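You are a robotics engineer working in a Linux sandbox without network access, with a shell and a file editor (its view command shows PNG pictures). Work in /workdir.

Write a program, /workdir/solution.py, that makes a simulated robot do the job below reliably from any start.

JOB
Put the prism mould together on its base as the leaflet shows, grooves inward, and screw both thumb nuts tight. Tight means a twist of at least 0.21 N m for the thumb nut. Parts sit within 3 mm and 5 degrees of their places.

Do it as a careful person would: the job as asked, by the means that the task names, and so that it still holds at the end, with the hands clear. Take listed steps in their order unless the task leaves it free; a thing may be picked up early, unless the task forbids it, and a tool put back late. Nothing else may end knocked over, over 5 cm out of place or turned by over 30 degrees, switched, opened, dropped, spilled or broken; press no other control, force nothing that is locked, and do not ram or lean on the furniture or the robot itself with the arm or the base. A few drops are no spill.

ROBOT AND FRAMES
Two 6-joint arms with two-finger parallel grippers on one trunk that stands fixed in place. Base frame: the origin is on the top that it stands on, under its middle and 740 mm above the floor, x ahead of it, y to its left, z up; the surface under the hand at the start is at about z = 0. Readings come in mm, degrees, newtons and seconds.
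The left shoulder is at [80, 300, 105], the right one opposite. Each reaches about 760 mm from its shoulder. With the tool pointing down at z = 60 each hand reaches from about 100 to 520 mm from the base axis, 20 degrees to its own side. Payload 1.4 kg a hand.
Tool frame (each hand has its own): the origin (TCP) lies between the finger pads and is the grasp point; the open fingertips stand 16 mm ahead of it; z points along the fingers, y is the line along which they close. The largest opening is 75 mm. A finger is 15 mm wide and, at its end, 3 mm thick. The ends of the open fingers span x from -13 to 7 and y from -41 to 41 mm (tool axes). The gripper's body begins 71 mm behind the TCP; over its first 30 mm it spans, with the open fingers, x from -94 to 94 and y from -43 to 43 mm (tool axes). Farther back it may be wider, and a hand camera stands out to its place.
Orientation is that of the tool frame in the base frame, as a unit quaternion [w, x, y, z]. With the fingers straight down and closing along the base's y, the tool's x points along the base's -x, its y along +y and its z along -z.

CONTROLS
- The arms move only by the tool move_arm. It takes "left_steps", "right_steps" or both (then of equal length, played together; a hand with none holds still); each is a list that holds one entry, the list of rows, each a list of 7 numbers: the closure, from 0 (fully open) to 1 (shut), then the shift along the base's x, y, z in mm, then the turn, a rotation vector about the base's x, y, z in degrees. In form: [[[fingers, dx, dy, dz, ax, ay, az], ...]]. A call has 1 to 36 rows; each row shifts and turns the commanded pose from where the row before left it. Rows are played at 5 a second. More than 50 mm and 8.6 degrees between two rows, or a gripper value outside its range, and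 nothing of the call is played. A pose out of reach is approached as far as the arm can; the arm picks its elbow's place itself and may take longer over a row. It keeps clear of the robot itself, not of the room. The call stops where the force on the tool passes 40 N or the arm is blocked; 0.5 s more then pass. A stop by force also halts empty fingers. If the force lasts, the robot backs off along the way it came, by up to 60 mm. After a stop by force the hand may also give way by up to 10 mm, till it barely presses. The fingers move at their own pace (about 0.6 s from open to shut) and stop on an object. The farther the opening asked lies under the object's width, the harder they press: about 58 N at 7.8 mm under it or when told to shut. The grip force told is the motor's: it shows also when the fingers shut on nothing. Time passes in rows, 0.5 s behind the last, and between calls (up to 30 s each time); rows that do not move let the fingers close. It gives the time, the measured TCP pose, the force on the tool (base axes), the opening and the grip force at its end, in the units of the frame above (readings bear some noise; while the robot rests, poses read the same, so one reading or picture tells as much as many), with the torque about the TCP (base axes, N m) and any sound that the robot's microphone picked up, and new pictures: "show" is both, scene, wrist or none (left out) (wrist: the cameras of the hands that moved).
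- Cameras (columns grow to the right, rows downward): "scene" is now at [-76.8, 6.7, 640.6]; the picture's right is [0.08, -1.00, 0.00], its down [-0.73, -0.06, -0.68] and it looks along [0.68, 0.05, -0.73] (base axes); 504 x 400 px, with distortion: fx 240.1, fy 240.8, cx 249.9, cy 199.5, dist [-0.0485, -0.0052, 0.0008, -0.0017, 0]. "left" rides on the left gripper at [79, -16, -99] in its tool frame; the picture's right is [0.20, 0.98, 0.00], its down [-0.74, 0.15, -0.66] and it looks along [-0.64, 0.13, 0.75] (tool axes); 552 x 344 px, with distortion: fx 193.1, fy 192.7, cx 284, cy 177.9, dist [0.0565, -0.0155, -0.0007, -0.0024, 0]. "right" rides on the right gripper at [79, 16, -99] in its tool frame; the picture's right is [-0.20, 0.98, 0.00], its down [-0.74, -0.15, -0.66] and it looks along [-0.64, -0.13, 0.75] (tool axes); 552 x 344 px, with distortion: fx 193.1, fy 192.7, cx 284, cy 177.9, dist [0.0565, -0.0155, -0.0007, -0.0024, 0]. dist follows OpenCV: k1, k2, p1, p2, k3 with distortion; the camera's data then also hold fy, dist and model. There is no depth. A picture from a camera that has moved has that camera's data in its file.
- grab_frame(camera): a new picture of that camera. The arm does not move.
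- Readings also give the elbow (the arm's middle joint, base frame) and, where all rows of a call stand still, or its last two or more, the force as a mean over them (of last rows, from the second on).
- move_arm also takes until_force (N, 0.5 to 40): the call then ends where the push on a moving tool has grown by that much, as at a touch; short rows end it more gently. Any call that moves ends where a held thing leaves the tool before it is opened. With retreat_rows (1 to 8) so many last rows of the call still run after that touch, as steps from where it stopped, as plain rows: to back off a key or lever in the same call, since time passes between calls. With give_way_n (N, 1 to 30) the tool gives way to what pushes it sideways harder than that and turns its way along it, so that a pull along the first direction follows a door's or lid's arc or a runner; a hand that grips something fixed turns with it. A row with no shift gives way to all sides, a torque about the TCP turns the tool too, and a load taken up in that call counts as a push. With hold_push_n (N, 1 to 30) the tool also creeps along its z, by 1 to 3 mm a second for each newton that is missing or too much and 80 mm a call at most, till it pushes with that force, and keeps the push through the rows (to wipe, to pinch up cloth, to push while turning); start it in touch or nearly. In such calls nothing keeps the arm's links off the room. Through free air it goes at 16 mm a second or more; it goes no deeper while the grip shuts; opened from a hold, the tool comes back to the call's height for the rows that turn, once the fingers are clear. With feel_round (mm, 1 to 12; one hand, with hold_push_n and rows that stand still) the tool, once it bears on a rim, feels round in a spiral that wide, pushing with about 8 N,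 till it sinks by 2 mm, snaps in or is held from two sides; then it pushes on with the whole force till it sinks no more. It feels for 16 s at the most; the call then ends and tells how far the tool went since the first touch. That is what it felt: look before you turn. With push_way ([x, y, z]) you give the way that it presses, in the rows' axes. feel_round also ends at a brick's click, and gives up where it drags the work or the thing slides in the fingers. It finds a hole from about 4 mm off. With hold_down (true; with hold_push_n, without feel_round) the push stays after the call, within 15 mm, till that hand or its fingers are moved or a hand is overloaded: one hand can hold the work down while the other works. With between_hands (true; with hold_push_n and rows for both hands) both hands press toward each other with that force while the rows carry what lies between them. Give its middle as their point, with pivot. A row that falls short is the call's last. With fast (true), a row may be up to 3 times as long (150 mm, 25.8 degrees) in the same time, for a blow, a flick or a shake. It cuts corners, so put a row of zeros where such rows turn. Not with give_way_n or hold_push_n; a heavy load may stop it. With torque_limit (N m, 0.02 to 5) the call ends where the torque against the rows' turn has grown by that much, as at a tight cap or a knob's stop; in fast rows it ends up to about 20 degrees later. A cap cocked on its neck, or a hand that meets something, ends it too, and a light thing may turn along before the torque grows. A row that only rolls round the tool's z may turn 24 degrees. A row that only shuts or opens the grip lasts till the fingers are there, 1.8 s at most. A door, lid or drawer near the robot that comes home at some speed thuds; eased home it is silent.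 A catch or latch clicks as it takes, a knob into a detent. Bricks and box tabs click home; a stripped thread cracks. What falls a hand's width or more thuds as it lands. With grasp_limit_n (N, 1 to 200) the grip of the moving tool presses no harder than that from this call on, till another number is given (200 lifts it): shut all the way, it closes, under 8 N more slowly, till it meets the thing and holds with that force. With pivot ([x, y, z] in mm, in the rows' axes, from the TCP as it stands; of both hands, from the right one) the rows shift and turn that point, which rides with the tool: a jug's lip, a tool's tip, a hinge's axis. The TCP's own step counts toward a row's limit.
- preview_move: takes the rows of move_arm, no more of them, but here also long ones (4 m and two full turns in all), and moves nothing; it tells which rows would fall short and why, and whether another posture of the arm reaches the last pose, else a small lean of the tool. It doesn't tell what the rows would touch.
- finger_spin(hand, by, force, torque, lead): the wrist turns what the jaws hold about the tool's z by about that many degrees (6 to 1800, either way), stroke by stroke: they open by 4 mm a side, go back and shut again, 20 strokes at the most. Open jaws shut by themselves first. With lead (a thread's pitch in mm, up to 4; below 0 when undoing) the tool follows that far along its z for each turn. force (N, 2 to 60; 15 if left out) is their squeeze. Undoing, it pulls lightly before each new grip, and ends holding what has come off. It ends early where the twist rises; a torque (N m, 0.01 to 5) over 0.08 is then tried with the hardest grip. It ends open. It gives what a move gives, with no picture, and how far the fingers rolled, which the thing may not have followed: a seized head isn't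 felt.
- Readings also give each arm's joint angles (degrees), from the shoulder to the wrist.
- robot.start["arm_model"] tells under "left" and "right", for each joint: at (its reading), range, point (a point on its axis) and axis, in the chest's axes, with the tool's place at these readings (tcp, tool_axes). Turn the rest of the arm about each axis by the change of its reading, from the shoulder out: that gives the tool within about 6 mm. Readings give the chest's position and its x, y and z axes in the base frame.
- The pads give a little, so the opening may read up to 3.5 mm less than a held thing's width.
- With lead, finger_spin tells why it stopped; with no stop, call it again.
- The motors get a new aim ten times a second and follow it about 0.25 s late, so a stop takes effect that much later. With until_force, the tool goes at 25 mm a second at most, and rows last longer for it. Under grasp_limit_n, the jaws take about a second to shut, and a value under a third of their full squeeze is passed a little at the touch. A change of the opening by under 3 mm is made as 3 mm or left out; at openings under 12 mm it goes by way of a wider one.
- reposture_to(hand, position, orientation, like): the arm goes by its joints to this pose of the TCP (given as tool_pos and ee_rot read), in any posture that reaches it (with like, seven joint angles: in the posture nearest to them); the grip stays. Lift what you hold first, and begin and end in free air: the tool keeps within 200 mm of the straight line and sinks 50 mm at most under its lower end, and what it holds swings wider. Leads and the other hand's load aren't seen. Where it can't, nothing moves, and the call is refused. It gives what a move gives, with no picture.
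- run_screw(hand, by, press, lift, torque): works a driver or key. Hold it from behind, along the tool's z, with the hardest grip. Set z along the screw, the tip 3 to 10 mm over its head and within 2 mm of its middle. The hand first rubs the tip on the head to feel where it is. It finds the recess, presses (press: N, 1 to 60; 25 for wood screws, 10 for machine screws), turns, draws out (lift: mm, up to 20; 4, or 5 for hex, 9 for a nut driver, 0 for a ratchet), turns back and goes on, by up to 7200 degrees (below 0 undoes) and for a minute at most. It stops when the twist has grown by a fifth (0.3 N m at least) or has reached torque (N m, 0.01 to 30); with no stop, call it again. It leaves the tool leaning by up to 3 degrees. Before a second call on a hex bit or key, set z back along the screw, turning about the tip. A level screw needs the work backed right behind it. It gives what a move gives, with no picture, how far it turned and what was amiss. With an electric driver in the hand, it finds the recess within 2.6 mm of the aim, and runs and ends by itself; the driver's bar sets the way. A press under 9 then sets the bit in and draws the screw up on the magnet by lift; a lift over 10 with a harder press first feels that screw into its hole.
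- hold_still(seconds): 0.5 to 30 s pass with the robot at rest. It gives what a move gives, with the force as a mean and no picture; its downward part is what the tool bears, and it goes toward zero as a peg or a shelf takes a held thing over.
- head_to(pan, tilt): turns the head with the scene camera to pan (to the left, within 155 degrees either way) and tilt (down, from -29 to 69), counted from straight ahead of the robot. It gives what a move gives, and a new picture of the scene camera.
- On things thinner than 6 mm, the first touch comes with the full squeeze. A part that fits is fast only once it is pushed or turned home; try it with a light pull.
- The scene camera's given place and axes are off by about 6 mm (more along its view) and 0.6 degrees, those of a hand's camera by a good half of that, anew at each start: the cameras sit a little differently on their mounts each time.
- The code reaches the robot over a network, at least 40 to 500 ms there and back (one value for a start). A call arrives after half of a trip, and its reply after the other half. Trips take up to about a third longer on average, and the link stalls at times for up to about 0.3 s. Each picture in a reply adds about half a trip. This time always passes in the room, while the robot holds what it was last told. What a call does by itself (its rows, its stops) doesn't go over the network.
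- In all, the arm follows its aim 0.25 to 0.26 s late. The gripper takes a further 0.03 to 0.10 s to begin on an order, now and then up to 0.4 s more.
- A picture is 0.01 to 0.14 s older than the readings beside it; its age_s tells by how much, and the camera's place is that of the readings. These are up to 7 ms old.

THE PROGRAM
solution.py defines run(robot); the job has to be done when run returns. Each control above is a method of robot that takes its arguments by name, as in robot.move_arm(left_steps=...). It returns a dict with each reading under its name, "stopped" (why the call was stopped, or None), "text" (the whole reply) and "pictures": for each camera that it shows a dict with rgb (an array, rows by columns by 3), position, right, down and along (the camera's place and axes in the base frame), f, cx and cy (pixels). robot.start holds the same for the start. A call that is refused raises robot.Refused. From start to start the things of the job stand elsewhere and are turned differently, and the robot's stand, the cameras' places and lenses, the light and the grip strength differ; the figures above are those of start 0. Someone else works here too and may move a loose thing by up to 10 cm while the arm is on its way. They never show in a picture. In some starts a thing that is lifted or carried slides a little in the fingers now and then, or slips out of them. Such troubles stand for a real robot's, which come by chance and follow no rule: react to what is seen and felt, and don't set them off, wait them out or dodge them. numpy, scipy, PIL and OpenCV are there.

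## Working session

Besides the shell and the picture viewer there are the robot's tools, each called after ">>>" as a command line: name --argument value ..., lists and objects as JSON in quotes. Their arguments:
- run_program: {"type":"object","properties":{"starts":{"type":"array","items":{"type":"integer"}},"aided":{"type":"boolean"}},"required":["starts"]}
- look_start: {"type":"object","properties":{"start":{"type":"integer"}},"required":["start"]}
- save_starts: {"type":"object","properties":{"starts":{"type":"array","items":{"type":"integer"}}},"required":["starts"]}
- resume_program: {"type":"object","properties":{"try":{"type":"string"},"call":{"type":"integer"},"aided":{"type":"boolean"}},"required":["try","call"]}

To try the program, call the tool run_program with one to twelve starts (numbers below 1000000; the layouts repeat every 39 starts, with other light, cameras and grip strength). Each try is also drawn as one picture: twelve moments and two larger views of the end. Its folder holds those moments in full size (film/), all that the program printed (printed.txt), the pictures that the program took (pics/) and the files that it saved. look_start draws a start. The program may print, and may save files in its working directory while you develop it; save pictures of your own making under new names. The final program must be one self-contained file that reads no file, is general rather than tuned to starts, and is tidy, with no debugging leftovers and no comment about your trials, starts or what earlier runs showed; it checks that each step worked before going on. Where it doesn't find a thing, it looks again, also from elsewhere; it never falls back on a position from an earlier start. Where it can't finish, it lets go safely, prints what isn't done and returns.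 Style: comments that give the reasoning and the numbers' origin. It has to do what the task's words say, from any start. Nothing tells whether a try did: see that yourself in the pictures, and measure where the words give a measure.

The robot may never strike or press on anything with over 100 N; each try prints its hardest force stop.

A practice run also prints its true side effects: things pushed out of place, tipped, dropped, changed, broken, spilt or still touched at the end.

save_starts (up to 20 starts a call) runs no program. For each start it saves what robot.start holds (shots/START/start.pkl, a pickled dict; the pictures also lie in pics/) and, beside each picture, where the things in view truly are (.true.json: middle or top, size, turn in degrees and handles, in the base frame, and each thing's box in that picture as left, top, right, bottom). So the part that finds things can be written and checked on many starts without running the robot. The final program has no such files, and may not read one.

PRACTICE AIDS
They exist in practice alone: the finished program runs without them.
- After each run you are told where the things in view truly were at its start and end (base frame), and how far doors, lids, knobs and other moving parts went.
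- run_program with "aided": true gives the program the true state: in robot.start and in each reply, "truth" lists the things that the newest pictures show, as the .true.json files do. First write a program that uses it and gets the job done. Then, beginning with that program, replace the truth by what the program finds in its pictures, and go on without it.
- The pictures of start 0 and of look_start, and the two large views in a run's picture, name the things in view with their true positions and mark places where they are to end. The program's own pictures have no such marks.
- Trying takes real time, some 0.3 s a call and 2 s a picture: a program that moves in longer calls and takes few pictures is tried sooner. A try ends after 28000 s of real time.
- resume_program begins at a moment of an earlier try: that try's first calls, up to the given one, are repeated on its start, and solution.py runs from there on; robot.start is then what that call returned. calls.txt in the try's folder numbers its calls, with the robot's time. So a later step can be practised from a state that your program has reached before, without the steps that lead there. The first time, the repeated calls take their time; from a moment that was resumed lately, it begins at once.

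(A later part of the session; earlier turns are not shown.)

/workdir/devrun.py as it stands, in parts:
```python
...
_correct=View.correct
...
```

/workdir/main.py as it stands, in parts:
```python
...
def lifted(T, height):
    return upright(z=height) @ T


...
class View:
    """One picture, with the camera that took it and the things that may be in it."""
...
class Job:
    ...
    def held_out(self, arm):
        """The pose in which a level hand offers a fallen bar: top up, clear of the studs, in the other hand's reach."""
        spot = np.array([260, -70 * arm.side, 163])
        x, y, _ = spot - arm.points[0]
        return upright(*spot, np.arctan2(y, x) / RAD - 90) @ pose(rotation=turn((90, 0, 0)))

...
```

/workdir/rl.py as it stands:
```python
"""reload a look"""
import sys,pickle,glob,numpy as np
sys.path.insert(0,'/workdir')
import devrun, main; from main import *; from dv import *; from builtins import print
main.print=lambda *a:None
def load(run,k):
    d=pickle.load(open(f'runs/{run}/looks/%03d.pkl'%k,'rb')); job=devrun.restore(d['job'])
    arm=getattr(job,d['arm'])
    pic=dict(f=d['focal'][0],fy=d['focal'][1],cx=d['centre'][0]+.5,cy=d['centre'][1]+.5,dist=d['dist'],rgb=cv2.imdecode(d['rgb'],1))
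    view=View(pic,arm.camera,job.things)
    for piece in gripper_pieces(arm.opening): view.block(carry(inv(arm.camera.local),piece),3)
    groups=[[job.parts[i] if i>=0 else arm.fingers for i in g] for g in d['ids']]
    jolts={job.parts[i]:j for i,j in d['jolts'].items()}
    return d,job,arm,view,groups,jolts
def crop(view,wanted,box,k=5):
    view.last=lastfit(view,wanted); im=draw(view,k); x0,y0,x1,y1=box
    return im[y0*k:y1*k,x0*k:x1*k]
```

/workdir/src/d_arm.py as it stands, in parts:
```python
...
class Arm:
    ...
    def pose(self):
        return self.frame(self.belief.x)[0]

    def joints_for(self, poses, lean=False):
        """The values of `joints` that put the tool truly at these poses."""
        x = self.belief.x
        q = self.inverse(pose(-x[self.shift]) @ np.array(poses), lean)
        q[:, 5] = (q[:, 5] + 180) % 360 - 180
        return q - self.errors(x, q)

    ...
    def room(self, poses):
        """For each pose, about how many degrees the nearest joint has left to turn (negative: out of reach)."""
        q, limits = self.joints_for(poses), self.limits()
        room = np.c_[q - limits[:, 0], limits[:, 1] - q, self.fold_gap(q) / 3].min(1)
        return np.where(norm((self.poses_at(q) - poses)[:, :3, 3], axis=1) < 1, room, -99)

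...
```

```bash
cd /workdir; cat droptest.py; cat src/ca_search.py
```

```text
from devrun import *
import main,random
def truthline(job,k): return [(t['centre'],t.get('yaw'),t.get('tilt')) for t in job.robot.truth or [] if t['name'].split()[-1]==k]
_hunt=Job.hunt; C=[0]
def hunt(job,view,part):
    C[0]+=1
    pickle.dump(dict(job=snapshot(job),arm=view.camera.parent.name,rgb=cv2.imencode('.png',view.rgb)[1],focal=view.focal,centre=view.centre,dist=view.dist,truth=job.robot.truth,part=job.parts.index(part)),open('looks/hunt%d.pkl'%C[0],'wb'))
    r=_hunt(job,view,part); view.last=lastfit(view,[part]); cv2.imwrite('looks/hunt%d.jpg'%C[0],draw(view,2)[...,::-1],[1,90])
    log('   HUNT',C[0],r,truthline(job,role(part.kind))); return r
Job.hunt=hunt
ARM=[None]
_insert=Job.insert
def insert(job,*a):
    DROP[0],ARM[0]=ARM[0],None
    try: return _insert(job,*a)
    finally: DROP[0]=None
Job.insert=insert
def dropping(job,step,rows):
    ARM[0]=rows; n=job.robot.n
    job.persist(partial(job.place,step)); builtins.print('done',step,'c%d-%d'%(n,job.robot.n))
def tumble(job,step,rng):
    part=job.select(step); job.doubtful.add(part); plan=min((job.choose(a,part) for a in job.arms),key=lambda p:p.cost); arm=plan.arm
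    job.hover(part,plan); job.pick(part,plan)
    spot=job.beside(arm,rng.uniform(-45,-20),rng.uniform(190,230))@upright(yaw=rng.uniform(-80,80))
    T=spot@grip(0,0,62,0,0); job.travel(arm,T); arm.move(spot@grip(0,0,62,0,62)); arm.set_opening(50); arm.set_opening(0)
    def act():
        if arm.opening<5 and arm.held: raise Trouble('tumbled')
        p=job.select(step); job.doubtful.add(p); job.fetch(p,step); job.recover(); job.placed[step]=p; p.hand_over(job.base,np.zeros(6)); job.doubtful.discard(p)
    job.persist(act); builtins.print('done',step,'c%d'%job.robot.n)
def body(job):
    rng=random.Random(seed(job)+SEED); typ=TYPES.get(seed(job),9); log('TYPE',typ,seed(job))
    if typ==9: return job.assemble()
    P=lambda s: job.persist(partial(job.place,s)); D=lambda s: dropping(job,s,rng.randint(2,28)); S=STEPS
    try:
        if typ==0: D(S[0]); D(S[1]); D(S[2])
        if typ==1: P(S[0]); P(S[1]); D(S[2]); D(S[3]); D(S[4]); D(S[5])
        if typ==2:
            job.survey()
            for s in (S[7],S[9],S[8],S[10]): tumble(job,s,rng)
        if typ==3:
            for s in S[:6]: P(s)
            for s in S[6:10]: D(s)
        if typ==4:
            for s in S[:6]: P(s)
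            D(S[6])
    except Trouble as e: log('Not done',e)
    job.recover(); job.park(*job.arms)
TYPES={}; SEED=0
def assign(d):
    for s,t in d.items():
        st=pickle.load(open('/workdir/shots/%d/start.pkl'%s,'rb')); p=st['left_tool_pos']+st['right_tool_pos']
        TYPES[int(sum(abs(a)*10*(i+1) for i,a in enumerate(p)))]=t


# ---------------------------------------------------------------------------- finding parts

# A part's top as pictures show it: the change across its rim, the score that its rim gets at least,
# and, as logarithms of ratios to the table's green, its least brightness and its range of red over blue.
Looks = namedtuple('Looks', 'count change score brightness tint')
LOOKS = {
    'base': Looks(1, (0, -2, 0), 0.55, -0.45, (-0.12, 0.12)),
    'hopper': Looks(1, (1, 0, 1), 0.6, -0.6, (-0.9, -0.25)),
    'plate': Looks(2, (0.7, 0, -0.7), 0.7, -0.45, (0.13, 0.4)),
    'wall': Looks(4, (0.7, 0, 0), 0.78, -0.1, (-0.15, 0.13)),
    'nut': Looks(2, (0.5, 0, -0.7), 0.7, -0.5, (0.45, 1.5)),
    'collar': Looks(2, (0.5, 0, 0), 0.8, 0.25, (-0.15, 0.2)),
}
RINGS = 'collar', 'nut'


class Search:
    """Looks all over the table, in one view, for parts whose places are unknown."""
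    CELL = 2.0

    def __init__(self, view):
        self.view = view
        self.X, self.Y = np.meshgrid(np.arange(20, 540, self.CELL), np.arange(-560, 580, self.CELL))     # what the arms can reach
        rgb, free = self.plan(0)
        r, g, b = (rgb[free] + 1.0).T
        self.table = np.median(rgb[free][(g * g > 1.22 * r * b) & (g > 60)], 0)

    def cover(self, things):
        """What a known part fills in the picture is no other part.

        Others may stand on the base, but from as low as a hand its rim would pass for a wall.
        """
        for thing in things:
            for box in thing.shape.boxes[int(thing.kind == 'base' and self.view.camera.parent is None):]:
                self.view.block(carry(inv(self.view.camera.pose) @ thing.pose, corners(*box.T)), 1)

    def explain(self, things):
        """The edges of known parts are no other part's, though one may lie across them."""
        for u, v in self.view.marks(things, self.view.belief.x, spacing=1.0).pixel.round().astype(int):
            self.view.blocked[v - 1:v + 2, u - 1:u + 2] = 1

    def sample(self, points):
        """The picture's colours at a grid of world points, and which of these points are in view."""
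        pixels = self.view.project(carry(inv(self.view.camera.pose), points))
        return cv2.remap(self.view.rgb, pixels.astype(np.float32), None, cv2.INTER_LINEAR), self.view.free(pixels)

    def plan(self, height):
        """The picture as it would be from straight above, if all things were that high."""
        return self.sample(np.dstack([self.X, self.Y, np.full_like(self.X, height)]))

    def compare(self, rgb):
        """Brightness and tint (see LOOKS) of colours, and whether they are about as green as the table."""
        r, g, b = np.moveaxis(np.log((rgb + 1.0) / self.table), -1, 0)
        return (r + g + b) / 3, r - b, (2 * g - r - b > -0.12) & (np.abs(r - b) < 0.3)

    def around(self, shape, T, inset):
        """Compares the colours at a distance inside the rim of a part's top (negative: outside)."""
        return self.compare(self.sample(carry(T, shape.point[shape.top] + inset * shape.inward[shape.top])[None])[0])

    def outlines(self, shape, change, floor=TRAY_FLOOR / 2):
        """Yields the scores and poses at which the rim of a shape's top shows in the plan, best first."""
        rim = shape.top[::1 + len(shape.top) // 70]
        points, reach = shape.point[rim], norm(shape.point[rim, :2], axis=1).max()
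        rgb, free = self.plan(points[0, 2] + floor)
        maps, pad = EdgeMaps(channels_of(rgb), ~free, other=0), int(reach / self.CELL) + 2
        # What is hidden counts as a third of an edge, so a part may be hidden in part but not wholly.
        maps = [np.pad(np.where(free, maps[(sector, *change)], 0.33), pad) for sector in range(16)]
        best, yaws = np.zeros((2, *free.shape))
        for yaw in np.arange(0, shape.period, 5 / reach / RAD):     # steps that move its ends by 5 mm
            R, score = turn((0, 0, yaw)), 0
            for (u, v, _), k in zip(np.round(points @ R.T / self.CELL).astype(int) + pad, sectors(shape.inward[rim] @ R.T)):
                score += maps[k][v:v + free.shape[0], u:u + free.shape[1]]
            yaws[score > best], best = yaw, np.maximum(score, best)
        smooth = cv2.GaussianBlur(best, (0, 0), 1)       # has its peaks in the middle of flat tops
        while True:
            k = np.unravel_index(smooth.argmax(), smooth.shape)
            T = upright(self.X[k], self.Y[k], floor, yaws[k])
            yield best[k] / len(rim), T
            away = np.abs(carry(inv(T), np.dstack([self.X, self.Y, self.X])))[..., :2]
            smooth[(away < np.abs(points[:, :2]).max(0) + 10).all(2)] = 0

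    def find(self, kind, least=None):
        """Yields the poses of parts of this kind, the clearest first, on the table or in a tray."""
        shape, looks = SHAPES[kind], LOOKS[role(kind)]
        for score, T in itertools.islice(self.outlines(shape, looks.change), 25):
            brightness, tint, _ = map(np.median, self.around(shape, T, 2.5))
            beside, _, green = self.around(shape, T, -12)
            if (score > (least or looks.score) and brightness > looks.brightness and looks.tint[0] < tint < looks.tint[1]
                    and np.percentile(beside, 70) < 0.3):        # brighter than that is the leaflet's paper
                yield upright(*T[:2, 3], 0 if kind == 'base' or green.mean() > 0.6 else TRAY_FLOOR, yaw_of(T))

    def leads(self, name):
        """Yields spots where there is something roughly like a dropped part, which is worth a closer look."""
        for kind in {'wall': ['fallen wall'], 'plate': ['prone plate']}.get(name, []) + [name]:
            for T in itertools.islice(self.find(kind, 0.45), 2):
                yield T[:2, 3]

    def candidates(self, name, middle):
        """Yields kinds and poses in which a dropped part may lie near `middle`, on anything up to the studs' tips."""
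        looks, reach = LOOKS[name], 140 + SHAPES[name].point[:, :2].max()
        self.X, self.Y = np.meshgrid(*np.add.outer(middle, np.arange(-reach, reach, self.CELL)))
        for kind in SHAPES:
            if role(kind) == name:
                shape, found = SHAPES[name if name in RINGS else kind], []      # any way up, a ring is about round
                for floor in range(4, 90, 16):
                    for score, T in itertools.islice(self.outlines(shape, looks.change, floor), 3):
                        brightness, tint, _ = map(np.median, self.around(shape, T, 2.5))
                        if brightness > looks.brightness - 0.55 and looks.tint[0] < tint < looks.tint[1]:       # a slope is darker
                            found.append((score, T))
                yaws = range(0, SHAPES[kind].period, 30) if name in RINGS else (0, 180) if kind == 'plate' else [0]
                for (_, T), yaw in itertools.product(sorted(found, key=lambda f: -f[0])[:2 if name in RINGS else 5], yaws):
                    yield kind, T @ upright(yaw=yaw)

    def meeting_place(self):
        """A bare spot between the arms. Nearer than 130 mm to the mast, the robot won't let a hand go."""
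        room = self.CELL * cv2.distanceTransform(cv2.medianBlur(np.uint8(self.compare(self.plan(0)[0])[2]), 5), cv2.DIST_L2, 3)
        worth = np.minimum(room, 40) - 0.3 * np.abs(self.X - 150) - 0.1 * np.abs(self.Y) - 99 * (self.X < 130)
        k = np.unravel_index(worth.argmax(), worth.shape)
        return upright(self.X[k], self.Y[k])
```

```bash
cd /workdir; sed -n 54,72p runs/028_start27/dev.txt | cut -c1-220; sed -n 85,86p runs/028_start27/dev.txt | cut -c1-200; ls runs/028_start27/looks | head -40 | tr '\n' ' '
```

```text
STEP ('plate', 1)
choose left supine plate 1 55.336370817520404 0.9263304576692579
choose right supine plate 8 12.734799534726886 0.9097172815575476
choose left supine plate 15 37.976752335329756 0.7728945931999074
choose right supine plate 6 6.8778083785694015 1093.1532324091017
    [10 c43 t139 r] [-1.  -1.8 -4.  -0.3  0.3  0.1] | b128:0.87 s281:0.82 w144:0.87 w158:0.71 w97:0.73 F90:0.79
    [11 c45 t143 r] [ 0.1  0.8  0.1  0.1 -0.   0.1] | b90:0.89 s287:0.83 w144:0.80 w163:0.75 w83:0.73
    [12 c47 t147 r] [ 0.1  0.   0.1  0.  -0.  -0. ] | b87:0.87 s256:0.83 w144:0.79 w162:0.73 w76:0.76
  grasp miss [-1.57 -0.88 -0.84 -0.39  0.2  -0.04]
  closed 39.9 56.2
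    [13 c54 t159 r] [-0.3  0.7  0.3  0.1  0.   0.1] | b127:0.86 S208:0.81 w131:0.78 w153:0.75 w78:0.76
  held [-1.75 -0.01  0.14 -0.05 -0.09 -0.03] [0.4, 0.2, -7.0]
      jolt supine plate [-0.13  0.01  2.89  0.04  3.66 -0.06] 54.7 106.0
    [14 c57 t172 r] [ 0.6  2.3  0.5  0.2 -0.3  0.6] | b202:0.85 S218:0.81
choose left plate 0 1093.1057546975412 0.0
Trouble: no hand can take the plate
  set down [-74.18   1.14   0.87]
    [15 c60 t186 r] [ 0.1 -0.1 -0.  -0.  -0.   0. ] | b136:0.84 P163:0.83 w166:0.84 w157:0.68 w81:0.73
  down [-0.71 -0.33] [-0.01  0.3  -0.52  0.28  0.09 -0.06] [3.4, 6.2, -5.6]
    [16 c71 t216 l] [0. 0. 0. 0. 0. 0.] | b321:0.25 F106:0.35
Trouble: the base is not where it was expected
000.jpg 000.pkl 001.jpg 001.pkl 002.jpg 002.pkl 003.jpg 003.pkl 004.jpg 004.pkl 005.jpg 005.pkl 006.jpg 006.pkl 007.jpg 007.pkl 008.jpg 008.pkl 009.jpg 009.pkl 010.jpg 010.pkl 011.jpg 011.pkl 012.jpg 012.pkl 013.jpg 013.pkl 014.jpg 014.pkl 015.jpg 015.pkl 016.jpg 016.pkl 017.jpg 017.pkl 018.jpg 018.pkl 019.jpg 019.pkl 
```

View /workdir/runs/028_start27/looks/016.jpg

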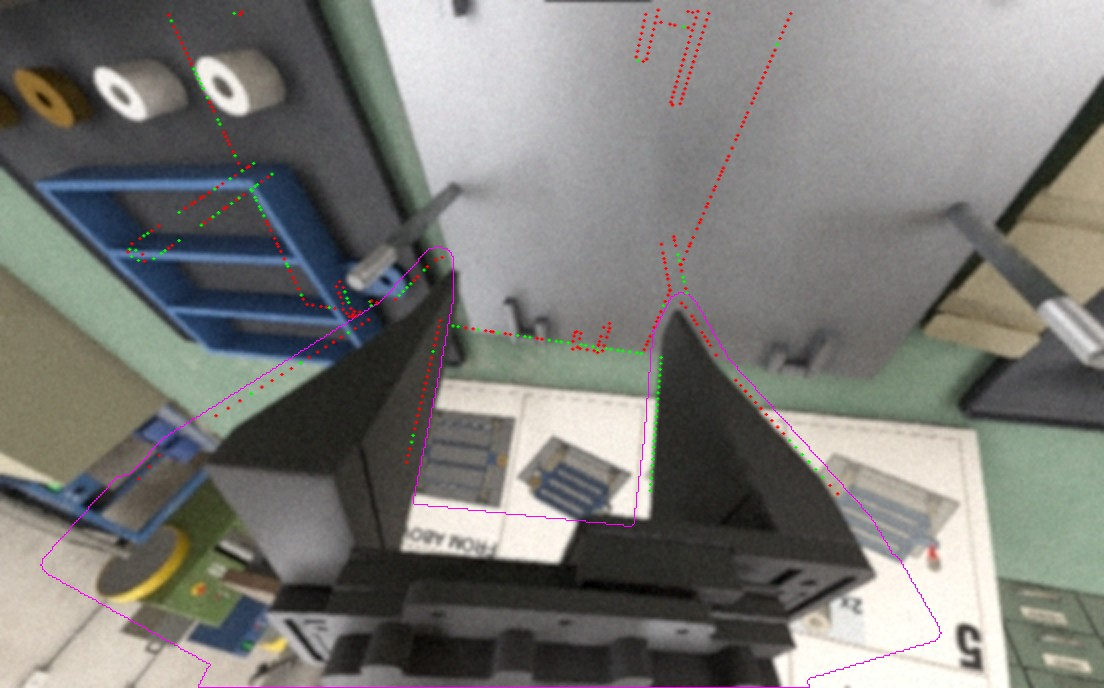

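```bash
cd /workdir; cat > t55.py <<'E'
from rl import *
d,job,arm,view,groups,jolts=load('028_start27',14)
part=job.right.held; print(part.kind, part.pose.round(2), job.held_out(job.right).round(2))
lying=TOPPLED[part.kind]; T=part.pose@lying; print(T.round(2))
for g,c in OFFERED_GRIPS:
    P=np.array([T@g]); print(job.left.room(P), job.left.joints_for(P).round(), job.left.room(lifted(P,55)), job.left.joints_for(lifted(P,55)).round())
print(job.belief.x[job.left.camera.slot], job.belief.x[job.left.offset], job.belief.x[job.left.shift])
E
python t55.py; sed -n 1,32p runs/028_start27/dev.txt | cut -c1-160 | grep "\[.* c"; sed -n 45,53p runs/028_start27/dev.txt | cut -c1-160
```

```text
supine plate [[  0.89  -0.    -0.46 257.23]
 [ -0.46  -0.    -0.89  72.3 ]
 [ -0.     1.    -0.   163.99]
 [  0.     0.     0.     1.  ]] [[  0.88   0.    -0.48 260.  ]
 [ -0.48   0.    -0.88  70.  ]
 [  0.     1.     0.   163.  ]
 [  0.     0.     0.     1.  ]]
[[  0.89   0.46  -0.   254.46]
 [ -0.46   0.89  -0.    67.05]
 [ -0.     0.     1.   143.97]
 [  0.     0.     0.     1.  ]]
[-99.] [[60. -1. 92. 53. 92. 15.]] [-99.] [[60.  2. 76. 65. 92. 15.]]
[-99.] [[58.  3. 88. 57. 88. 14.]] [-99.] [[58.  6. 71. 70. 88. 14.]]
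[-99.] [[62. -5. 96. 48. 95. 15.]] [-99.] [[62. -2. 81. 60. 95. 15.]]
[-99.] [[59.  1. 90. 52. 91. 14.]] [-99.] [[59.  4. 74. 65. 91. 14.]]
[-99.] [[57.  5. 86. 57. 88. 13.]] [-99.] [[57.  8. 69. 70. 88. 13.]]
[-99.] [[61. -3. 95. 47. 94. 14.]] [-99.] [[61.  0. 79. 60. 94. 14.]]
[-99.] [[  49.   48.   32.  112.   69. -176.]] [-99.] [[  49.   54.   10.  128.   69. -176.]]
[-99.] [[  50.   41.   43.  103.   71. -174.]] [-99.] [[  50.   53.   10.  125.   71. -174.]]
[-99.] [[  48.   59.   14.  124.   68. -177.]] [-99.] [[  48.   56.   10.  131.   68. -177.]]
[-99.] [[  49.   44.   39.  109.   69. -175.]] [-99.] [[  49.   53.   10.  129.   69. -175.]]
[-99.] [[  50.   38.   47.  101.   71. -174.]] [-99.] [[  50.   53.    7.  127.   71. -174.]]
[-99.] [[  48.   52.   28.  118.   68. -177.]] [-99.] [[  48.   55.   10.  132.   68. -177.]]
[-7.28  4.01  8.4   0.34 -1.91 -0.16] [ 0.8   7.33  2.48 10.71 12.2  12.11] [ 0.98 30.    3.47]
    [0 c7 t19 l] [ 0.9 -7.9 -2.8  3.4 -0.7  2.1] | b427:0.80 F103:0.85
    [1 c10 t31 r] [ 2.2 -1.2  0.7 -1.5  1.2 -1.3] | b478:0.86 c44:0.89 F104:0.86
    [2 c13 t46 l] [ 1.2 -0.5 -1.9 -0.3  0.1  0.1] | p133:0.85 w209:0.65 w183:0.73 w167:0.72 F103:0.81
    [3 c16 t51 l] [ 0.1  0.4 -0.4 -0.2 -0.   0.1] | p166:0.77 w189:0.69 w211:0.73 w152:0.74
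    [4 c18 t54 l] [-0.4  0.8 -0.4 -0.3  0.   0.1] | p209:0.70 w103:0.58 w188:0.71 w150:0.70
    [5 c21 t59 l] [-0.3  0.1 -0.2  0.   0.1  0.1] | P102:0.75 w116:0.58 w212:0.72 w166:0.74
    [6 c29 t83 l] [-0.4  0.  -0.4  0.3 -0.  -0. ] | b431:0.79 F103:0.84
    [7 c32 t95 r] [ 0.1 -0.5 -0.4  0.   0.1  0.1] | b465:0.87 c46:0.87 F104:0.87
    [8 c35 t107 l] [ 0.8  0.8 -0.1  0.2  0.1 -0.1] | b340:0.80 F103:0.86
hunt plate 52.3 supine plate
found supine plate [322.36 192.49  14.41] -4.8 tilt [15.12  2.46]
   HUNT 1 True [([326.0, 194.0, 14.0], 90.0, 74), ([238.0, -280.0, 24.0], 0.0, 0)]
    [9 c38 t117 l] [ 0.1  1.2  1.1 -0.4 -0.4  0. ] | b210:0.78 s228:0.84 w85:0.71 w44:0.76 w91:0.77 F103:0.85
hunt plate 100.0 None
   HUNT 2 True [([326.0, 194.0, 14.0], 90.0, 74), ([238.0, -280.0, 24.0], 0.0, 0)]
```

```bash
cd /workdir; cat > t55.py <<'E'
from rl import *
for k in range(7,17):
    d,job,arm,view,groups,jolts=load('028_start27',k); b=job.belief
    print(k,b.x[job.left.camera.slot].round(1), b.x[job.left.offset].round(1), b.x[job.left.shift].round(1), np.linalg.eigvalsh((b.P+b.P.T)/2)[:2], np.abs(b.P-b.P.T).max())
E
python t55.py; sed -n 1,140p src/b_shapes.py | grep -n "class Belief" ; grep -n "class Belief" -A110 src/*.py | cut -d- -f3- | head -130
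```

```text
7 [-4.   0.8 -0.6  0.2 -0.1 -0.2] [ 0.8 -0.2  0.5  1.3  2.8  3.2] [ 4.8 -4.3  0.1] [-0. -0.] 0.0
8 [-4.   0.8 -0.6  0.2 -0.1 -0.2] [ 0.9 -0.2  0.5  1.4  2.8  3.2] [ 4.8 -4.2  0.1] [-0. -0.] 0.0
9 [-4.   0.8 -0.6  0.3 -0.1 -0.1] [ 0.7 -0.3  0.5  1.3  2.8  2.9] [ 4.6 -4.9  0.2] [-0. -0.] 0.0
10 [-4.1  0.9 -0.8  0.3  0.  -0.1] [ 0.4 -0.1  0.2  1.2  2.7  2.6] [ 2.5 -4.9  0.2] [-0. -0.] 0.0
11 [-4.1  0.9 -0.8  0.3  0.  -0.1] [ 0.4 -0.   0.1  1.2  2.7  2.6] [ 2.5 -5.   0.1] [-0. -0.] 0.0
12 [-4.1  0.9 -0.8  0.3  0.  -0.1] [ 0.4 -0.   0.1  1.2  2.7  2.6] [ 2.5 -5.   0. ] [-0. -0.] 0.0
13 [-4.1  0.9 -0.8  0.3  0.  -0.1] [ 0.4 -0.   0.1  1.2  2.7  2.6] [ 2.5 -5.   0. ] [-0. -0.] 0.0
14 [-7.3  4.   8.4  0.3 -1.9 -0.2] [ 0.8  7.3  2.5 10.7 12.2 12.1] [ 1.  30.   3.5] [-0. -0.] 0.0
15 [-7.3  4.   8.4  0.3 -1.9 -0.2] [ 0.8  7.3  2.5 10.7 12.2 12.1] [ 1.  30.1  3.5] [-0. -0.] 0.0
16 [-7.3  4.   8.4  0.3 -1.9 -0.2] [ 0.8  7.3  2.5 10.7 12.2 12.1] [ 1.5 30.2  3.5] [-0. -0.] 0.0
src/c_vision.py:4:class Belief:
    """Mean and covariance of everything that is not known exactly."""

    def __init__(self):
        self.x, self.P = np.zeros(0), np.zeros((0, 0))

    def add(self, sigmas):
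        n, k = len(self.x), len(sigmas)
        self.x, self.P = np.r_[self.x, np.zeros(k)], np.pad(self.P, (0, k))
        self.loosen(slice(n, n + k), sigmas)
        return slice(n, n + k)

    def loosen(self, slot, sigmas, keep=1.0):
        """Keeps that share of what is known about `slot` and adds new doubt."""
        self.x[slot] *= keep
        self.P[slot, :] *= keep
        self.P[:, slot] *= keep
        self.P[slot, slot] += np.diag(np.square(sigmas))

    def posterior(self, H, weight, value):
        """Mean and covariance if H @ (x - self.x) were measured as `value`."""
        HW = H.T * weight
        P = np.linalg.solve(np.eye(len(self.x)) + self.P @ (HW @ H), self.P)
        return self.x + P @ (HW @ value), (P + P.T) / 2


class Thing:
    """A part or camera with an uncertain pose in its parent: the world (None), a hand or the base."""

    def __init__(self, belief, kind, anchor, sigmas, parent=None, shape=None):
        self.belief, self.kind, self.anchor, self.parent = belief, kind, anchor, parent
        self.own_shape = shape
        self.slot = belief.add(sigmas)
        self.match, self.marks = 0.0, 0     # how well and with how many points the last picture showed it

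    def frame(self, x):
        """Its pose in the world for state x, and how that moves with x (as a twist at the origin)."""
        above, G = self.parent.frame(x) if self.parent else (np.eye(4), np.zeros((6, len(x))))
        T = above @ nudge(self.anchor, x[self.slot])
        G[:, self.slot] += twist_map(T[:3, 3], above[:3, :3])
        return T, G

    @property
    def pose(self):
        return self.frame(self.belief.x)[0]

    @property
    def shape(self):
        return self.own_shape or SHAPES[self.kind]

    @property
    def enough(self):
        """The share of its edges that a picture must show. Less will do in a hand, which feels that it is there."""
        return 0.3 if isinstance(self.parent, Arm) else 0.45

    @property
    def local(self):
        return nudge(self.anchor, self.belief.x[self.slot])

    def put(self, anchor, sigmas, parent=None):
        """Forgets the old pose for a new one."""
        self.anchor, self.parent = anchor, parent
        self.belief.loosen(self.slot, sigmas, keep=0)

    def hand_over(self, parent, sigmas):
        """Lets it ride with a new parent from here on, keeping what is known of their relation."""
        b = self.belief
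        T, G = self.frame(b.x)
        above, G_above = parent.frame(b.x) if parent else (np.eye(4), 0)
        F = np.eye(len(b.x))
        F[self.slot] = inv(twist_map(T[:3, 3], above[:3, :3])) @ (G - G_above)
        b.P, b.x[self.slot] = F @ b.P @ F.T, 0
        self.anchor, self.parent = inv(above) @ T, parent
        b.loosen(self.slot, sigmas)

    def loosen_along(self, way):
        """Adds doubt of one sigma along that vector, in its parent's axes."""
        step = np.r_[way, 0, 0, 0]
        self.belief.P[self.slot, self.slot] += np.outer(step, step)

    def constrain(self, local, sigmas):
        """Tells the filter that contact holds it at this pose in its parent, to within `sigmas`."""
        b = self.belief
        b.x, b.P = b.posterior(np.eye(len(b.x))[self.slot], np.power(sigmas, -2.0), step_between(self.local, local))


# ---------------------------------------------------------------------------- matching edges

def hidden_by(boxes, eye, points):
    """Which points lie behind one of the boxes (shrunk a little, so that their own edges show)."""
    rays = points - eye
    rays = 1 / np.where(np.abs(rays) < 1e-9, 1e-9, rays)[:, None]
    t0, t1 = (boxes[:, 0] + 0.45 - eye) * rays, (boxes[:, 1] - 0.45 - eye) * rays
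    enter, leave = np.minimum(t0, t1).max(2), np.maximum(t0, t1).min(2)
    return ((enter < leave) & (enter < 1) & (leave > 0)).any(1)


def channels_of(rgb):
    r, g, b = cv2.split(cv2.GaussianBlur(rgb.astype(np.float32), (0, 0), 0.5))
    return np.dstack([(r + g + b) / 3, 2 * g - r - b, b - r])


def edge_strength(gradient, change, other=0.35):
    """The expected change counts in full; any other change counts less, since light varies."""
    size = norm(gradient, axis=-1)
    return np.where(change.any(-1), np.maximum((gradient * change).sum(-1), other * size), size)


class EdgeMaps(dict):
    """By (sector, *change): a map, 0 to 1, of the edges whose normal points into that sixteenth of the circle."""
```

```bash
cd /workdir; sed -n '/^class View/,$p' src/c_vision.py
```

```text
class View:
    """One picture, with the camera that took it and the things that may be in it."""

    def __init__(self, picture, camera, things):
        self.camera, self.things, self.belief = camera, things, camera.belief
        self.focal = np.array([picture['f'], picture['fy']])
        self.centre = np.array([picture['cx'], picture['cy']]) - 0.5    # pixel centres are integers here
        self.dist = picture['dist']
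        self.rgb = picture['rgb']
        self.channels = channels_of(self.rgb)
        self.blocked = np.zeros(self.rgb.shape[:2], np.uint8)
        self.maps = EdgeMaps(self.channels, self.blocked)

    def project(self, points):
        """Pixels of points in camera axes; those far outside the lens model land off the picture."""
        depth = np.maximum(points[..., 2], 1e-3)
        x, y = points[..., 0] / depth, points[..., 1] / depth
        k1, k2, p1, p2, _ = self.dist
        r = np.minimum(x * x + y * y, 3.6)
        gain = 1 + r * (k1 + r * k2)
        u, v = x * gain + 2 * p1 * x * y + p2 * (r + 2 * x * x), y * gain + p1 * (r + 2 * y * y) + 2 * p2 * x * y
        return np.clip(np.stack([u, v], -1), -20, 20) * self.focal + self.centre

    def block(self, points, margin):
        """Leaves out the part of the picture that a convex piece (in camera axes) covers."""
        outline = cv2.convexHull(self.project(points).round().astype(np.int32))
        cv2.fillConvexPoly(self.blocked, outline, 1)
        cv2.polylines(self.blocked, [outline], True, 1, 2 * margin + 1)

    def free(self, pixels):
        height, width = self.blocked.shape
        u, v = np.moveaxis(pixels.round().astype(int), -1, 0)
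        inside = (u > 3) & (u < width - 4) & (v > 4) & (v < height - 4)
        return inside & (self.blocked[v.clip(0, height - 1), u.clip(0, width - 1)] == 0)

    def marks(self, wanted, x, spacing=3.0):
        """The visible edge points of the wanted things for state x, about `spacing` pixels apart."""
        eye = self.camera.frame(x)[0]
        poses = {thing: thing.frame(x)[0] for thing in {*self.things, *wanted}}
        columns = []
        for i, thing in enumerate(wanted):
            s, T = thing.shape, inv(eye) @ poses[thing]
            sight = inv(T)[:3, 3] - s.point
            side = np.cross(s.along, sight)
            side /= norm(side, axis=1, keepdims=True) + 1e-9
            level = np.cross(side, s.along) / norm(s.along, axis=1, keepdims=True)
            sine = np.minimum(np.abs(s.radius) / ((sight * level).sum(1) + 1e-9), 0.99)[:, None]
            point = s.point + s.radius[:, None] * side * np.sqrt(1 - sine ** 2) + np.abs(s.radius)[:, None] * sine * level
            pixel = self.project(carry(T, point))
            along = self.project(carry(T, point + s.along)) - pixel
            length = norm(along, axis=1) + 1e-9
            normal = along[:, ::-1] * (-1, 1) / length[:, None]
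            normal[((self.project(carry(T, point + 0.1 * s.inward)) - pixel) * normal).sum(1) < 0] *= -1
            keep = ~s.face.any(1) | ((s.face * sight).sum(1) > 0.05 * norm(sight, axis=1))
            keep &= np.arange(len(pixel)) * 0.618 % 1 < length / spacing      # thins them out evenly
            if thing.kind != 'fingers':
                keep &= self.free(pixel)
            # Edges against the floor have shadows and mirror images beside them.
            slack = np.hypot(0.2, (s.slack + 0.25 * ~s.change.any(1) * (s.radius == 0)) * self.focal[0] / norm(sight, axis=1))
            columns.append([c[keep] for c in (np.full(len(pixel), i), s.edge + 1000 * i,
                                              carry(poses[thing], point), pixel, normal, s.change, slack)])
        m = Marks(**dict(zip(('owner', 'edge', 'point', 'pixel', 'normal', 'change', 'slack'),
                             map(np.concatenate, zip(*columns)))))
        for thing in self.things:
            back = inv(poses[thing])
            m = m.only(~hidden_by(thing.shape.boxes, carry(back, eye[:3, 3]), carry(back, m.point)))
        return m

    def slopes(self, wanted, m, x):
        """How far each mark moves along its normal, in pixels, per unit of the state."""
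        eye, G_eye = self.camera.frame(x)
        g = np.stack([((self.project(carry(inv(eye), m.point + 0.01 * e)) - m.pixel) * m.normal).sum(1) / 0.01
                      for e in np.eye(3)], 1)
        rows, H = np.c_[g, np.cross(m.point, g) * RAD], np.zeros((len(m), len(x)))
        for i, thing in enumerate(wanted):
            H[m.owner == i] = rows[m.owner == i] @ (thing.frame(x)[1] - G_eye)
        return H

    def edges(self, m, reach):
        """Offsets and strengths of the four clearest edges along each mark's normal."""
        offsets = np.arange(-reach - 1.5, reach + 1.6, 0.5)
        profile = 0
        for k in (-1, 0, 1):
            at = m.pixel[:, None] + offsets[:, None] * m.normal[:, None] + k * (m.normal[:, None, ::-1] * (-1, 1))
            profile += cv2.remap(self.channels, at.astype(np.float32), None, cv2.INTER_CUBIC,
                                 borderMode=cv2.BORDER_REPLICATE) / 3
        g = edge_strength((profile[:, 4:] + profile[:, 3:-1] - profile[:, 1:-3] - profile[:, :-4]) / 3,
                          m.change[:, None])
        before, here, after = g[:, :-2], g[:, 1:-1], g[:, 2:]
        peak = np.where((here > before) & (here >= after) & (here > 2), here, 0)
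        where = offsets[3:-3] + np.clip(0.25 * (before - after) / np.minimum(before - 2 * here + after, -1e-6), -1, 1)
        best = np.argsort(-peak, 1)[:, :4]
        return np.take_along_axis(where, best, 1), np.take_along_axis(peak, best, 1)

    def fit(self, wanted, x, reaches):
        """Pulls the things' edges onto the picture's, from ever closer, starting at state x."""
        b = self.belief
        expected = len(self.marks(wanted, b.x))
        for reach in reaches:
            m = self.marks(wanted, x)
            if not len(m):
                return Fit(b.x, b.P, m, np.zeros(0), 0.0)
            H, start, each = self.slopes(wanted, m, x), x, np.arange(len(m))
            offset, strength = self.edges(m, reach)
            merit = strength ** 2 / (strength ** 2 + 25) * (strength / (strength.max(1, keepdims=True) + 1e-6)) ** 0.7
            for width in (reach / 2, reach / 3, reach / 3.5):
                score = merit * np.exp(-0.5 * ((offset - (H @ (x - start))[:, None]) / width) ** 2)
                pick = score.argmax(1)
                trust = score[each, pick] / (score[each, pick] + 0.1)
                # A point is good to 0.3 px, but a whole edge can be off by its slack, however long it is.
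                weight = trust / (0.3 ** 2 + m.slack ** 2 * np.bincount(m.edge, trust)[m.edge]) / max(1, width) ** 2
                value = offset[each, pick] + H @ (start - b.x)
                x, P = b.posterior(H, weight, value)
        moved = H @ (x - b.x)
        surprise = moved * weight @ (value - moved)     # the squared distance from the belief, in its sigmas
        # A state gains nothing by bringing more edges into sight.
        return Fit(x, P, m, trust, (trust - 0.3).mean() * min(len(m), expected) - 0.25 * surprise)

    def guesses(self, group, count):
        """States to start a fit from: the best of a grid over what is most in doubt. Also that doubt in pixels."""
        b = self.belief
        m = self.marks(group, b.x)
        m = m.only(slice(None, None, 1 + len(m) // 250))
        if len(m) < 8:
            return [b.x], 0.0
        values, vectors = np.linalg.eigh(b.P)
        root = vectors * np.sqrt(np.maximum(values, 0))
        slopes = self.slopes(group, m, b.x) @ root
        ways = np.linalg.svd(slopes, full_matrices=False)[2][:4]
        # Sliding along a bar moves only a few marks, so the spread is taken from those that move most.
        spread = np.percentile(np.abs(slopes @ ways.T), 92, axis=0) + 1e-6
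        if spread.max() < 1.2:
            return [b.x], spread.max()
        pitch = 2.0
        while np.prod(2 * (3 * spread // pitch) + 1) > 12000:
            pitch *= 1.15
        grid = np.array(list(itertools.product(*(np.arange(-n, n + 1) for n in 3 * spread // pitch))))
        grid = grid[norm(grid * pitch / spread, axis=1) < 3.6]
        steps = grid * pitch / spread @ ways @ root.T

        eye, G_eye = self.camera.frame(b.x)
        pivot = m.point.mean(0)
        move = steps @ (inv(twist_map(pivot)) @ (group[0].frame(b.x)[1] - G_eye)).T
        moved = (m.point - pivot) @ turn(move[:, 3:]).transpose(0, 2, 1) + pivot + move[:, None, :3]
        u, v = np.moveaxis(self.project(carry(inv(eye), moved)).round().astype(int), -1, 0)
        u, v = u.clip(0, self.rgb.shape[1] - 1), v.clip(0, self.rgb.shape[0] - 1)
        sector = sectors(m.normal)
        groups, group = np.unique(np.c_[np.where(m.change.any(1), sector, sector % 8), m.change], axis=0, return_inverse=True)
        score = np.zeros(len(steps))
        for k, key in enumerate(groups):
            near = cv2.GaussianBlur(self.maps[tuple(key)], (0, 0), 0.7 * pitch)
            score += near[v[:, group.ravel() == k], u[:, group.ravel() == k]].sum(1)
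        chosen = []
        for _ in range(count):
            chosen.append(score.argmax())
            score[np.abs(grid - grid[chosen[-1]]).max(1) < 2.5] = -1
        return [b.x + steps[k] for k in dict.fromkeys(chosen)], spread.max()

    def best_fit(self, group):
        starts, doubt = self.guesses(group, 5)
        reaches = (8, 5, 3, 2) if doubt > 12 else (5, 3, 2) if doubt > 1.2 else (3, 2)
        best = max((self.fit(group, x, reaches) for x in starts), key=lambda fit: fit.score)
        while doubt > 1.2:      # edges that were out of reach at first may be caught from there
            again = self.fit(group, best.x, reaches)
            if again.score < best.score + 2:
                break
            best = again
        return best

    def face(self, thing):
        """Turns a thing end for end if it fits the picture better that way; gives whether it did."""
        anchor = thing.anchor
        score = self.best_fit([thing]).score
        thing.anchor = anchor @ upright(yaw=180)
        other = self.best_fit([thing]).score
        print('      face', round(score, 1), round(other, 1))
        if other <= score:
            thing.anchor = anchor
        return other > score

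    def correct(self, groups, jolts=()):
        """Corrects the belief by the groups of things whose edges are found; gives the things in these.

        A group moves with its first thing. `jolts` tells, for such things as may have been pushed or
        have slid, by how much that might be.
        """
        b, found = self.belief, []
        x, P = b.x.copy(), b.P.copy()
        # Which edge is which gets settled group by group, best seen first; then all count together.
        for group in sorted(groups, key=lambda g: -len(self.marks(g, x)) * (1 + 3 * (g[0].kind == 'base'))):
            first = group[0]
            fit, jolt = self.best_fit(group), np.zeros(6)
            if first in jolts:
                calm = b.P.copy()
                b.loosen(first.slot, jolts[first])
                other, b.P = self.best_fit(group), calm
                if other.score > fit.score + 3 + 0.02 * len(fit.marks):
                    print('      jolt', first.kind, other.x[first.slot] - b.x[first.slot], round(fit.score, 1), round(other.score, 1))
                    fit, jolt = other, jolts[first]
            for i, thing in enumerate(group):
                trust = fit.trust[fit.marks.owner == i]
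                thing.marks, thing.match = len(trust), trust.sum() / max(len(trust), 1)
            if len(fit.marks) >= 12 and fit.trust.mean() > (0.45 if first.kind == 'fingers' else first.enough):
                found += group
                b.x, b.P = fit.x.copy(), fit.P.copy()
                P[first.slot, first.slot] += np.diag(np.square(jolt))
        start, b.x, b.P = b.x, x, P
        if found:
            b.x, b.P = self.fit(found, start, (2.5, 2))[:2]
        return found
```

```bash
cd /workdir; cat > t55.py <<'E'
from rl import *
d,job,arm,view,groups,jolts=load('028_start27',13); b=job.belief
def st(tag,x): print(tag,x[job.left.camera.slot].round(1), x[job.left.offset].round(1), x[job.left.shift].round(1),'R',x[job.right.offset].round(1), x[job.right.shift].round(1))
st('pre',b.x)
_f=View.fit
def f(s,w,x,r):
    o=_f(s,w,x,r); st('  fit '+str([t.kind for t in w])[:30]+' %.1f'%o.score,o.x); return o
View.fit=f
devrun._correct(view,groups,jolts); st('post',b.x)
d,job,arm,view,groups,jolts=load('028_start27',14); b=job.belief; st('next',b.x)
E
python t55.py | cut -c1-200
```

```text
pre [-4.1  0.9 -0.8  0.3  0.  -0.1] [ 0.4 -0.   0.1  1.2  2.7  2.6] [ 2.5 -5.   0. ] R [ 0.   0.1 -0.3  1.4  0.1  1. ] [ 3.8 -3.1  0.7]
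  fit ['base'] 68.8 [-4.1  0.9 -0.8  0.3  0.  -0.1] [ 0.4 -0.   0.1  1.2  2.7  2.6] [ 2.5 -5.   0.1] R [ 0.   0.1 -0.3  1.4  0.1  1. ] [ 3.8 -3.2  0.9]
  fit ['base'] 68.7 [-4.1  0.9 -0.8  0.3  0.  -0.1] [ 0.4 -0.   0.1  1.2  2.7  2.6] [ 2.5 -5.   0. ] R [ 0.   0.1 -0.3  1.4  0.1  1. ] [ 3.8 -3.2  0.9]
  fit ['base'] 68.8 [-4.1  0.9 -0.8  0.3  0.  -0.1] [ 0.4 -0.   0.1  1.2  2.7  2.6] [ 2.5 -5.   0.1] R [ 0.   0.1 -0.3  1.4  0.1  1. ] [ 3.8 -3.2  0.9]
  fit ['base'] -2004.8 [-14.4  -7.   -3.8  -1.3   8.9  -0.1] [ -0.1  37.   -3.3 -23.6 -11.4 -41. ] [  0.9 110.5   6. ] R [ 0.   0.1 -0.3  1.4  0.1  1. ] [ 3.8 -3.2  0.9]
  fit ['supine plate'] 105.8 [-4.1  0.9 -0.8  0.3  0.  -0.1] [ 0.4 -0.   0.1  1.2  2.7  2.6] [ 2.5 -5.   0.1] R [ 0.   0.1 -0.3  1.4  0.1  1. ] [ 3.9 -3.2  0.8]
  fit ['supine plate'] 105.8 [-4.1  0.9 -0.8  0.3  0.  -0.1] [ 0.4 -0.   0.1  1.2  2.7  2.6] [ 2.5 -5.   0.1] R [ 0.   0.1 -0.3  1.4  0.1  1. ] [ 3.9 -3.2  0.8]
  fit ['supine plate'] 105.8 [-4.1  0.9 -0.8  0.3  0.  -0.1] [ 0.4 -0.   0.1  1.2  2.7  2.6] [ 2.5 -5.   0.1] R [ 0.   0.1 -0.3  1.4  0.1  1. ] [ 3.9 -3.2  0.8]
  fit ['supine plate'] 105.7 [-4.1  0.9 -0.8  0.3  0.  -0.1] [ 0.4 -0.   0.1  1.2  2.7  2.6] [ 2.5 -5.   0.1] R [ 0.   0.1 -0.3  1.4  0.1  1. ] [ 3.9 -3.2  0.8]
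  fit ['supine plate'] 106.0 [-4.1  0.9 -0.8  0.3  0.  -0.1] [ 0.4 -0.   0.1  1.2  2.7  2.6] [ 2.5 -5.   0.1] R [ 0.   0.1 -0.3  1.4  0.1  1. ] [ 3.8 -3.2  0.9]
  fit ['supine plate'] 78.8 [-4.1  0.9 -0.8  0.3  0.  -0.1] [ 0.4 -0.   0.1  1.2  2.7  2.6] [ 2.5 -5.   0. ] R [ 0.   0.1 -0.3  1.4  0.1  1. ] [ 3.8 -3.2  0.9]
  fit ['supine plate'] 50.8 [-4.1  0.9 -0.8  0.3  0.  -0.1] [ 0.4 -0.   0.1  1.2  2.7  2.6] [ 2.5 -5.   0.1] R [ 0.   0.1 -0.3  1.4  0.1  1. ] [ 3.8 -3.2  0.9]
  fit ['supine plate'] 106.8 [-4.1  0.9 -0.8  0.3  0.  -0.1] [ 0.4 -0.   0.1  1.2  2.7  2.6] [ 2.5 -5.   0.1] R [ 0.   0.1 -0.3  1.4  0.1  1. ] [ 3.8 -3.2  0.9]
  fit ['supine plate'] 85.0 [-4.1  0.9 -0.8  0.3  0.  -0.1] [ 0.4 -0.   0.1  1.2  2.7  2.6] [ 2.5 -5.   0. ] R [ 0.   0.1 -0.3  1.4  0.1  1. ] [ 3.8 -3.2  0.9]
  fit ['supine plate'] 106.0 [-4.1  0.9 -0.8  0.3  0.  -0.1] [ 0.4 -0.   0.1  1.2  2.7  2.6] [ 2.5 -5.   0.1] R [ 0.   0.1 -0.3  1.4  0.1  1. ] [ 3.8 -3.2  0.9]
  fit ['wall'] 67.3 [-4.1  0.9 -0.8  0.3  0.  -0.1] [ 0.4 -0.   0.1  1.2  2.7  2.6] [ 2.5 -5.   0. ] R [ 0.1  0.1 -0.3  1.4  0.1  1. ] [ 4.  -3.3  0.6]
  fit ['wall'] 62.9 [-4.1  0.9 -0.8  0.3  0.  -0.1] [ 0.4 -0.   0.1  1.2  2.7  2.6] [ 2.5 -5.   0. ] R [ 0.1  0.1 -0.3  1.5  0.1  1. ] [ 4.1 -3.2  0.5]
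  fit ['wall'] 35.2 [-4.1  0.9 -0.8  0.3  0.  -0.1] [ 0.4 -0.   0.1  1.2  2.7  2.6] [ 2.5 -5.   0. ] R [ 0.1  0.1 -0.4  1.5  0.1  1. ] [ 4.1 -3.2  0.5]
  fit ['base', 'supine plate', 'wall 341.9 [-4.1  0.9 -0.8  0.3  0.  -0.1] [ 0.4 -0.   0.1  1.2  2.7  2.6] [ 2.5 -5.   0. ] R [ 0.1  0.1 -0.3  1.5  0.1  1. ] [ 4.1 -3.2  0.5]
post [-4.1  0.9 -0.8  0.3  0.  -0.1] [ 0.4 -0.   0.1  1.2  2.7  2.6] [ 2.5 -5.   0. ] R [ 0.1  0.1 -0.3  1.5  0.1  1. ] [ 4.1 -3.2  0.5]
next [-7.3  4.   8.4  0.3 -1.9 -0.2] [ 0.8  7.3  2.5 10.7 12.2 12.1] [ 1.  30.   3.5] R [ 0.   0.1 -0.3  1.5  0.2  1. ] [ 3.9 -3.2  0.6]
```

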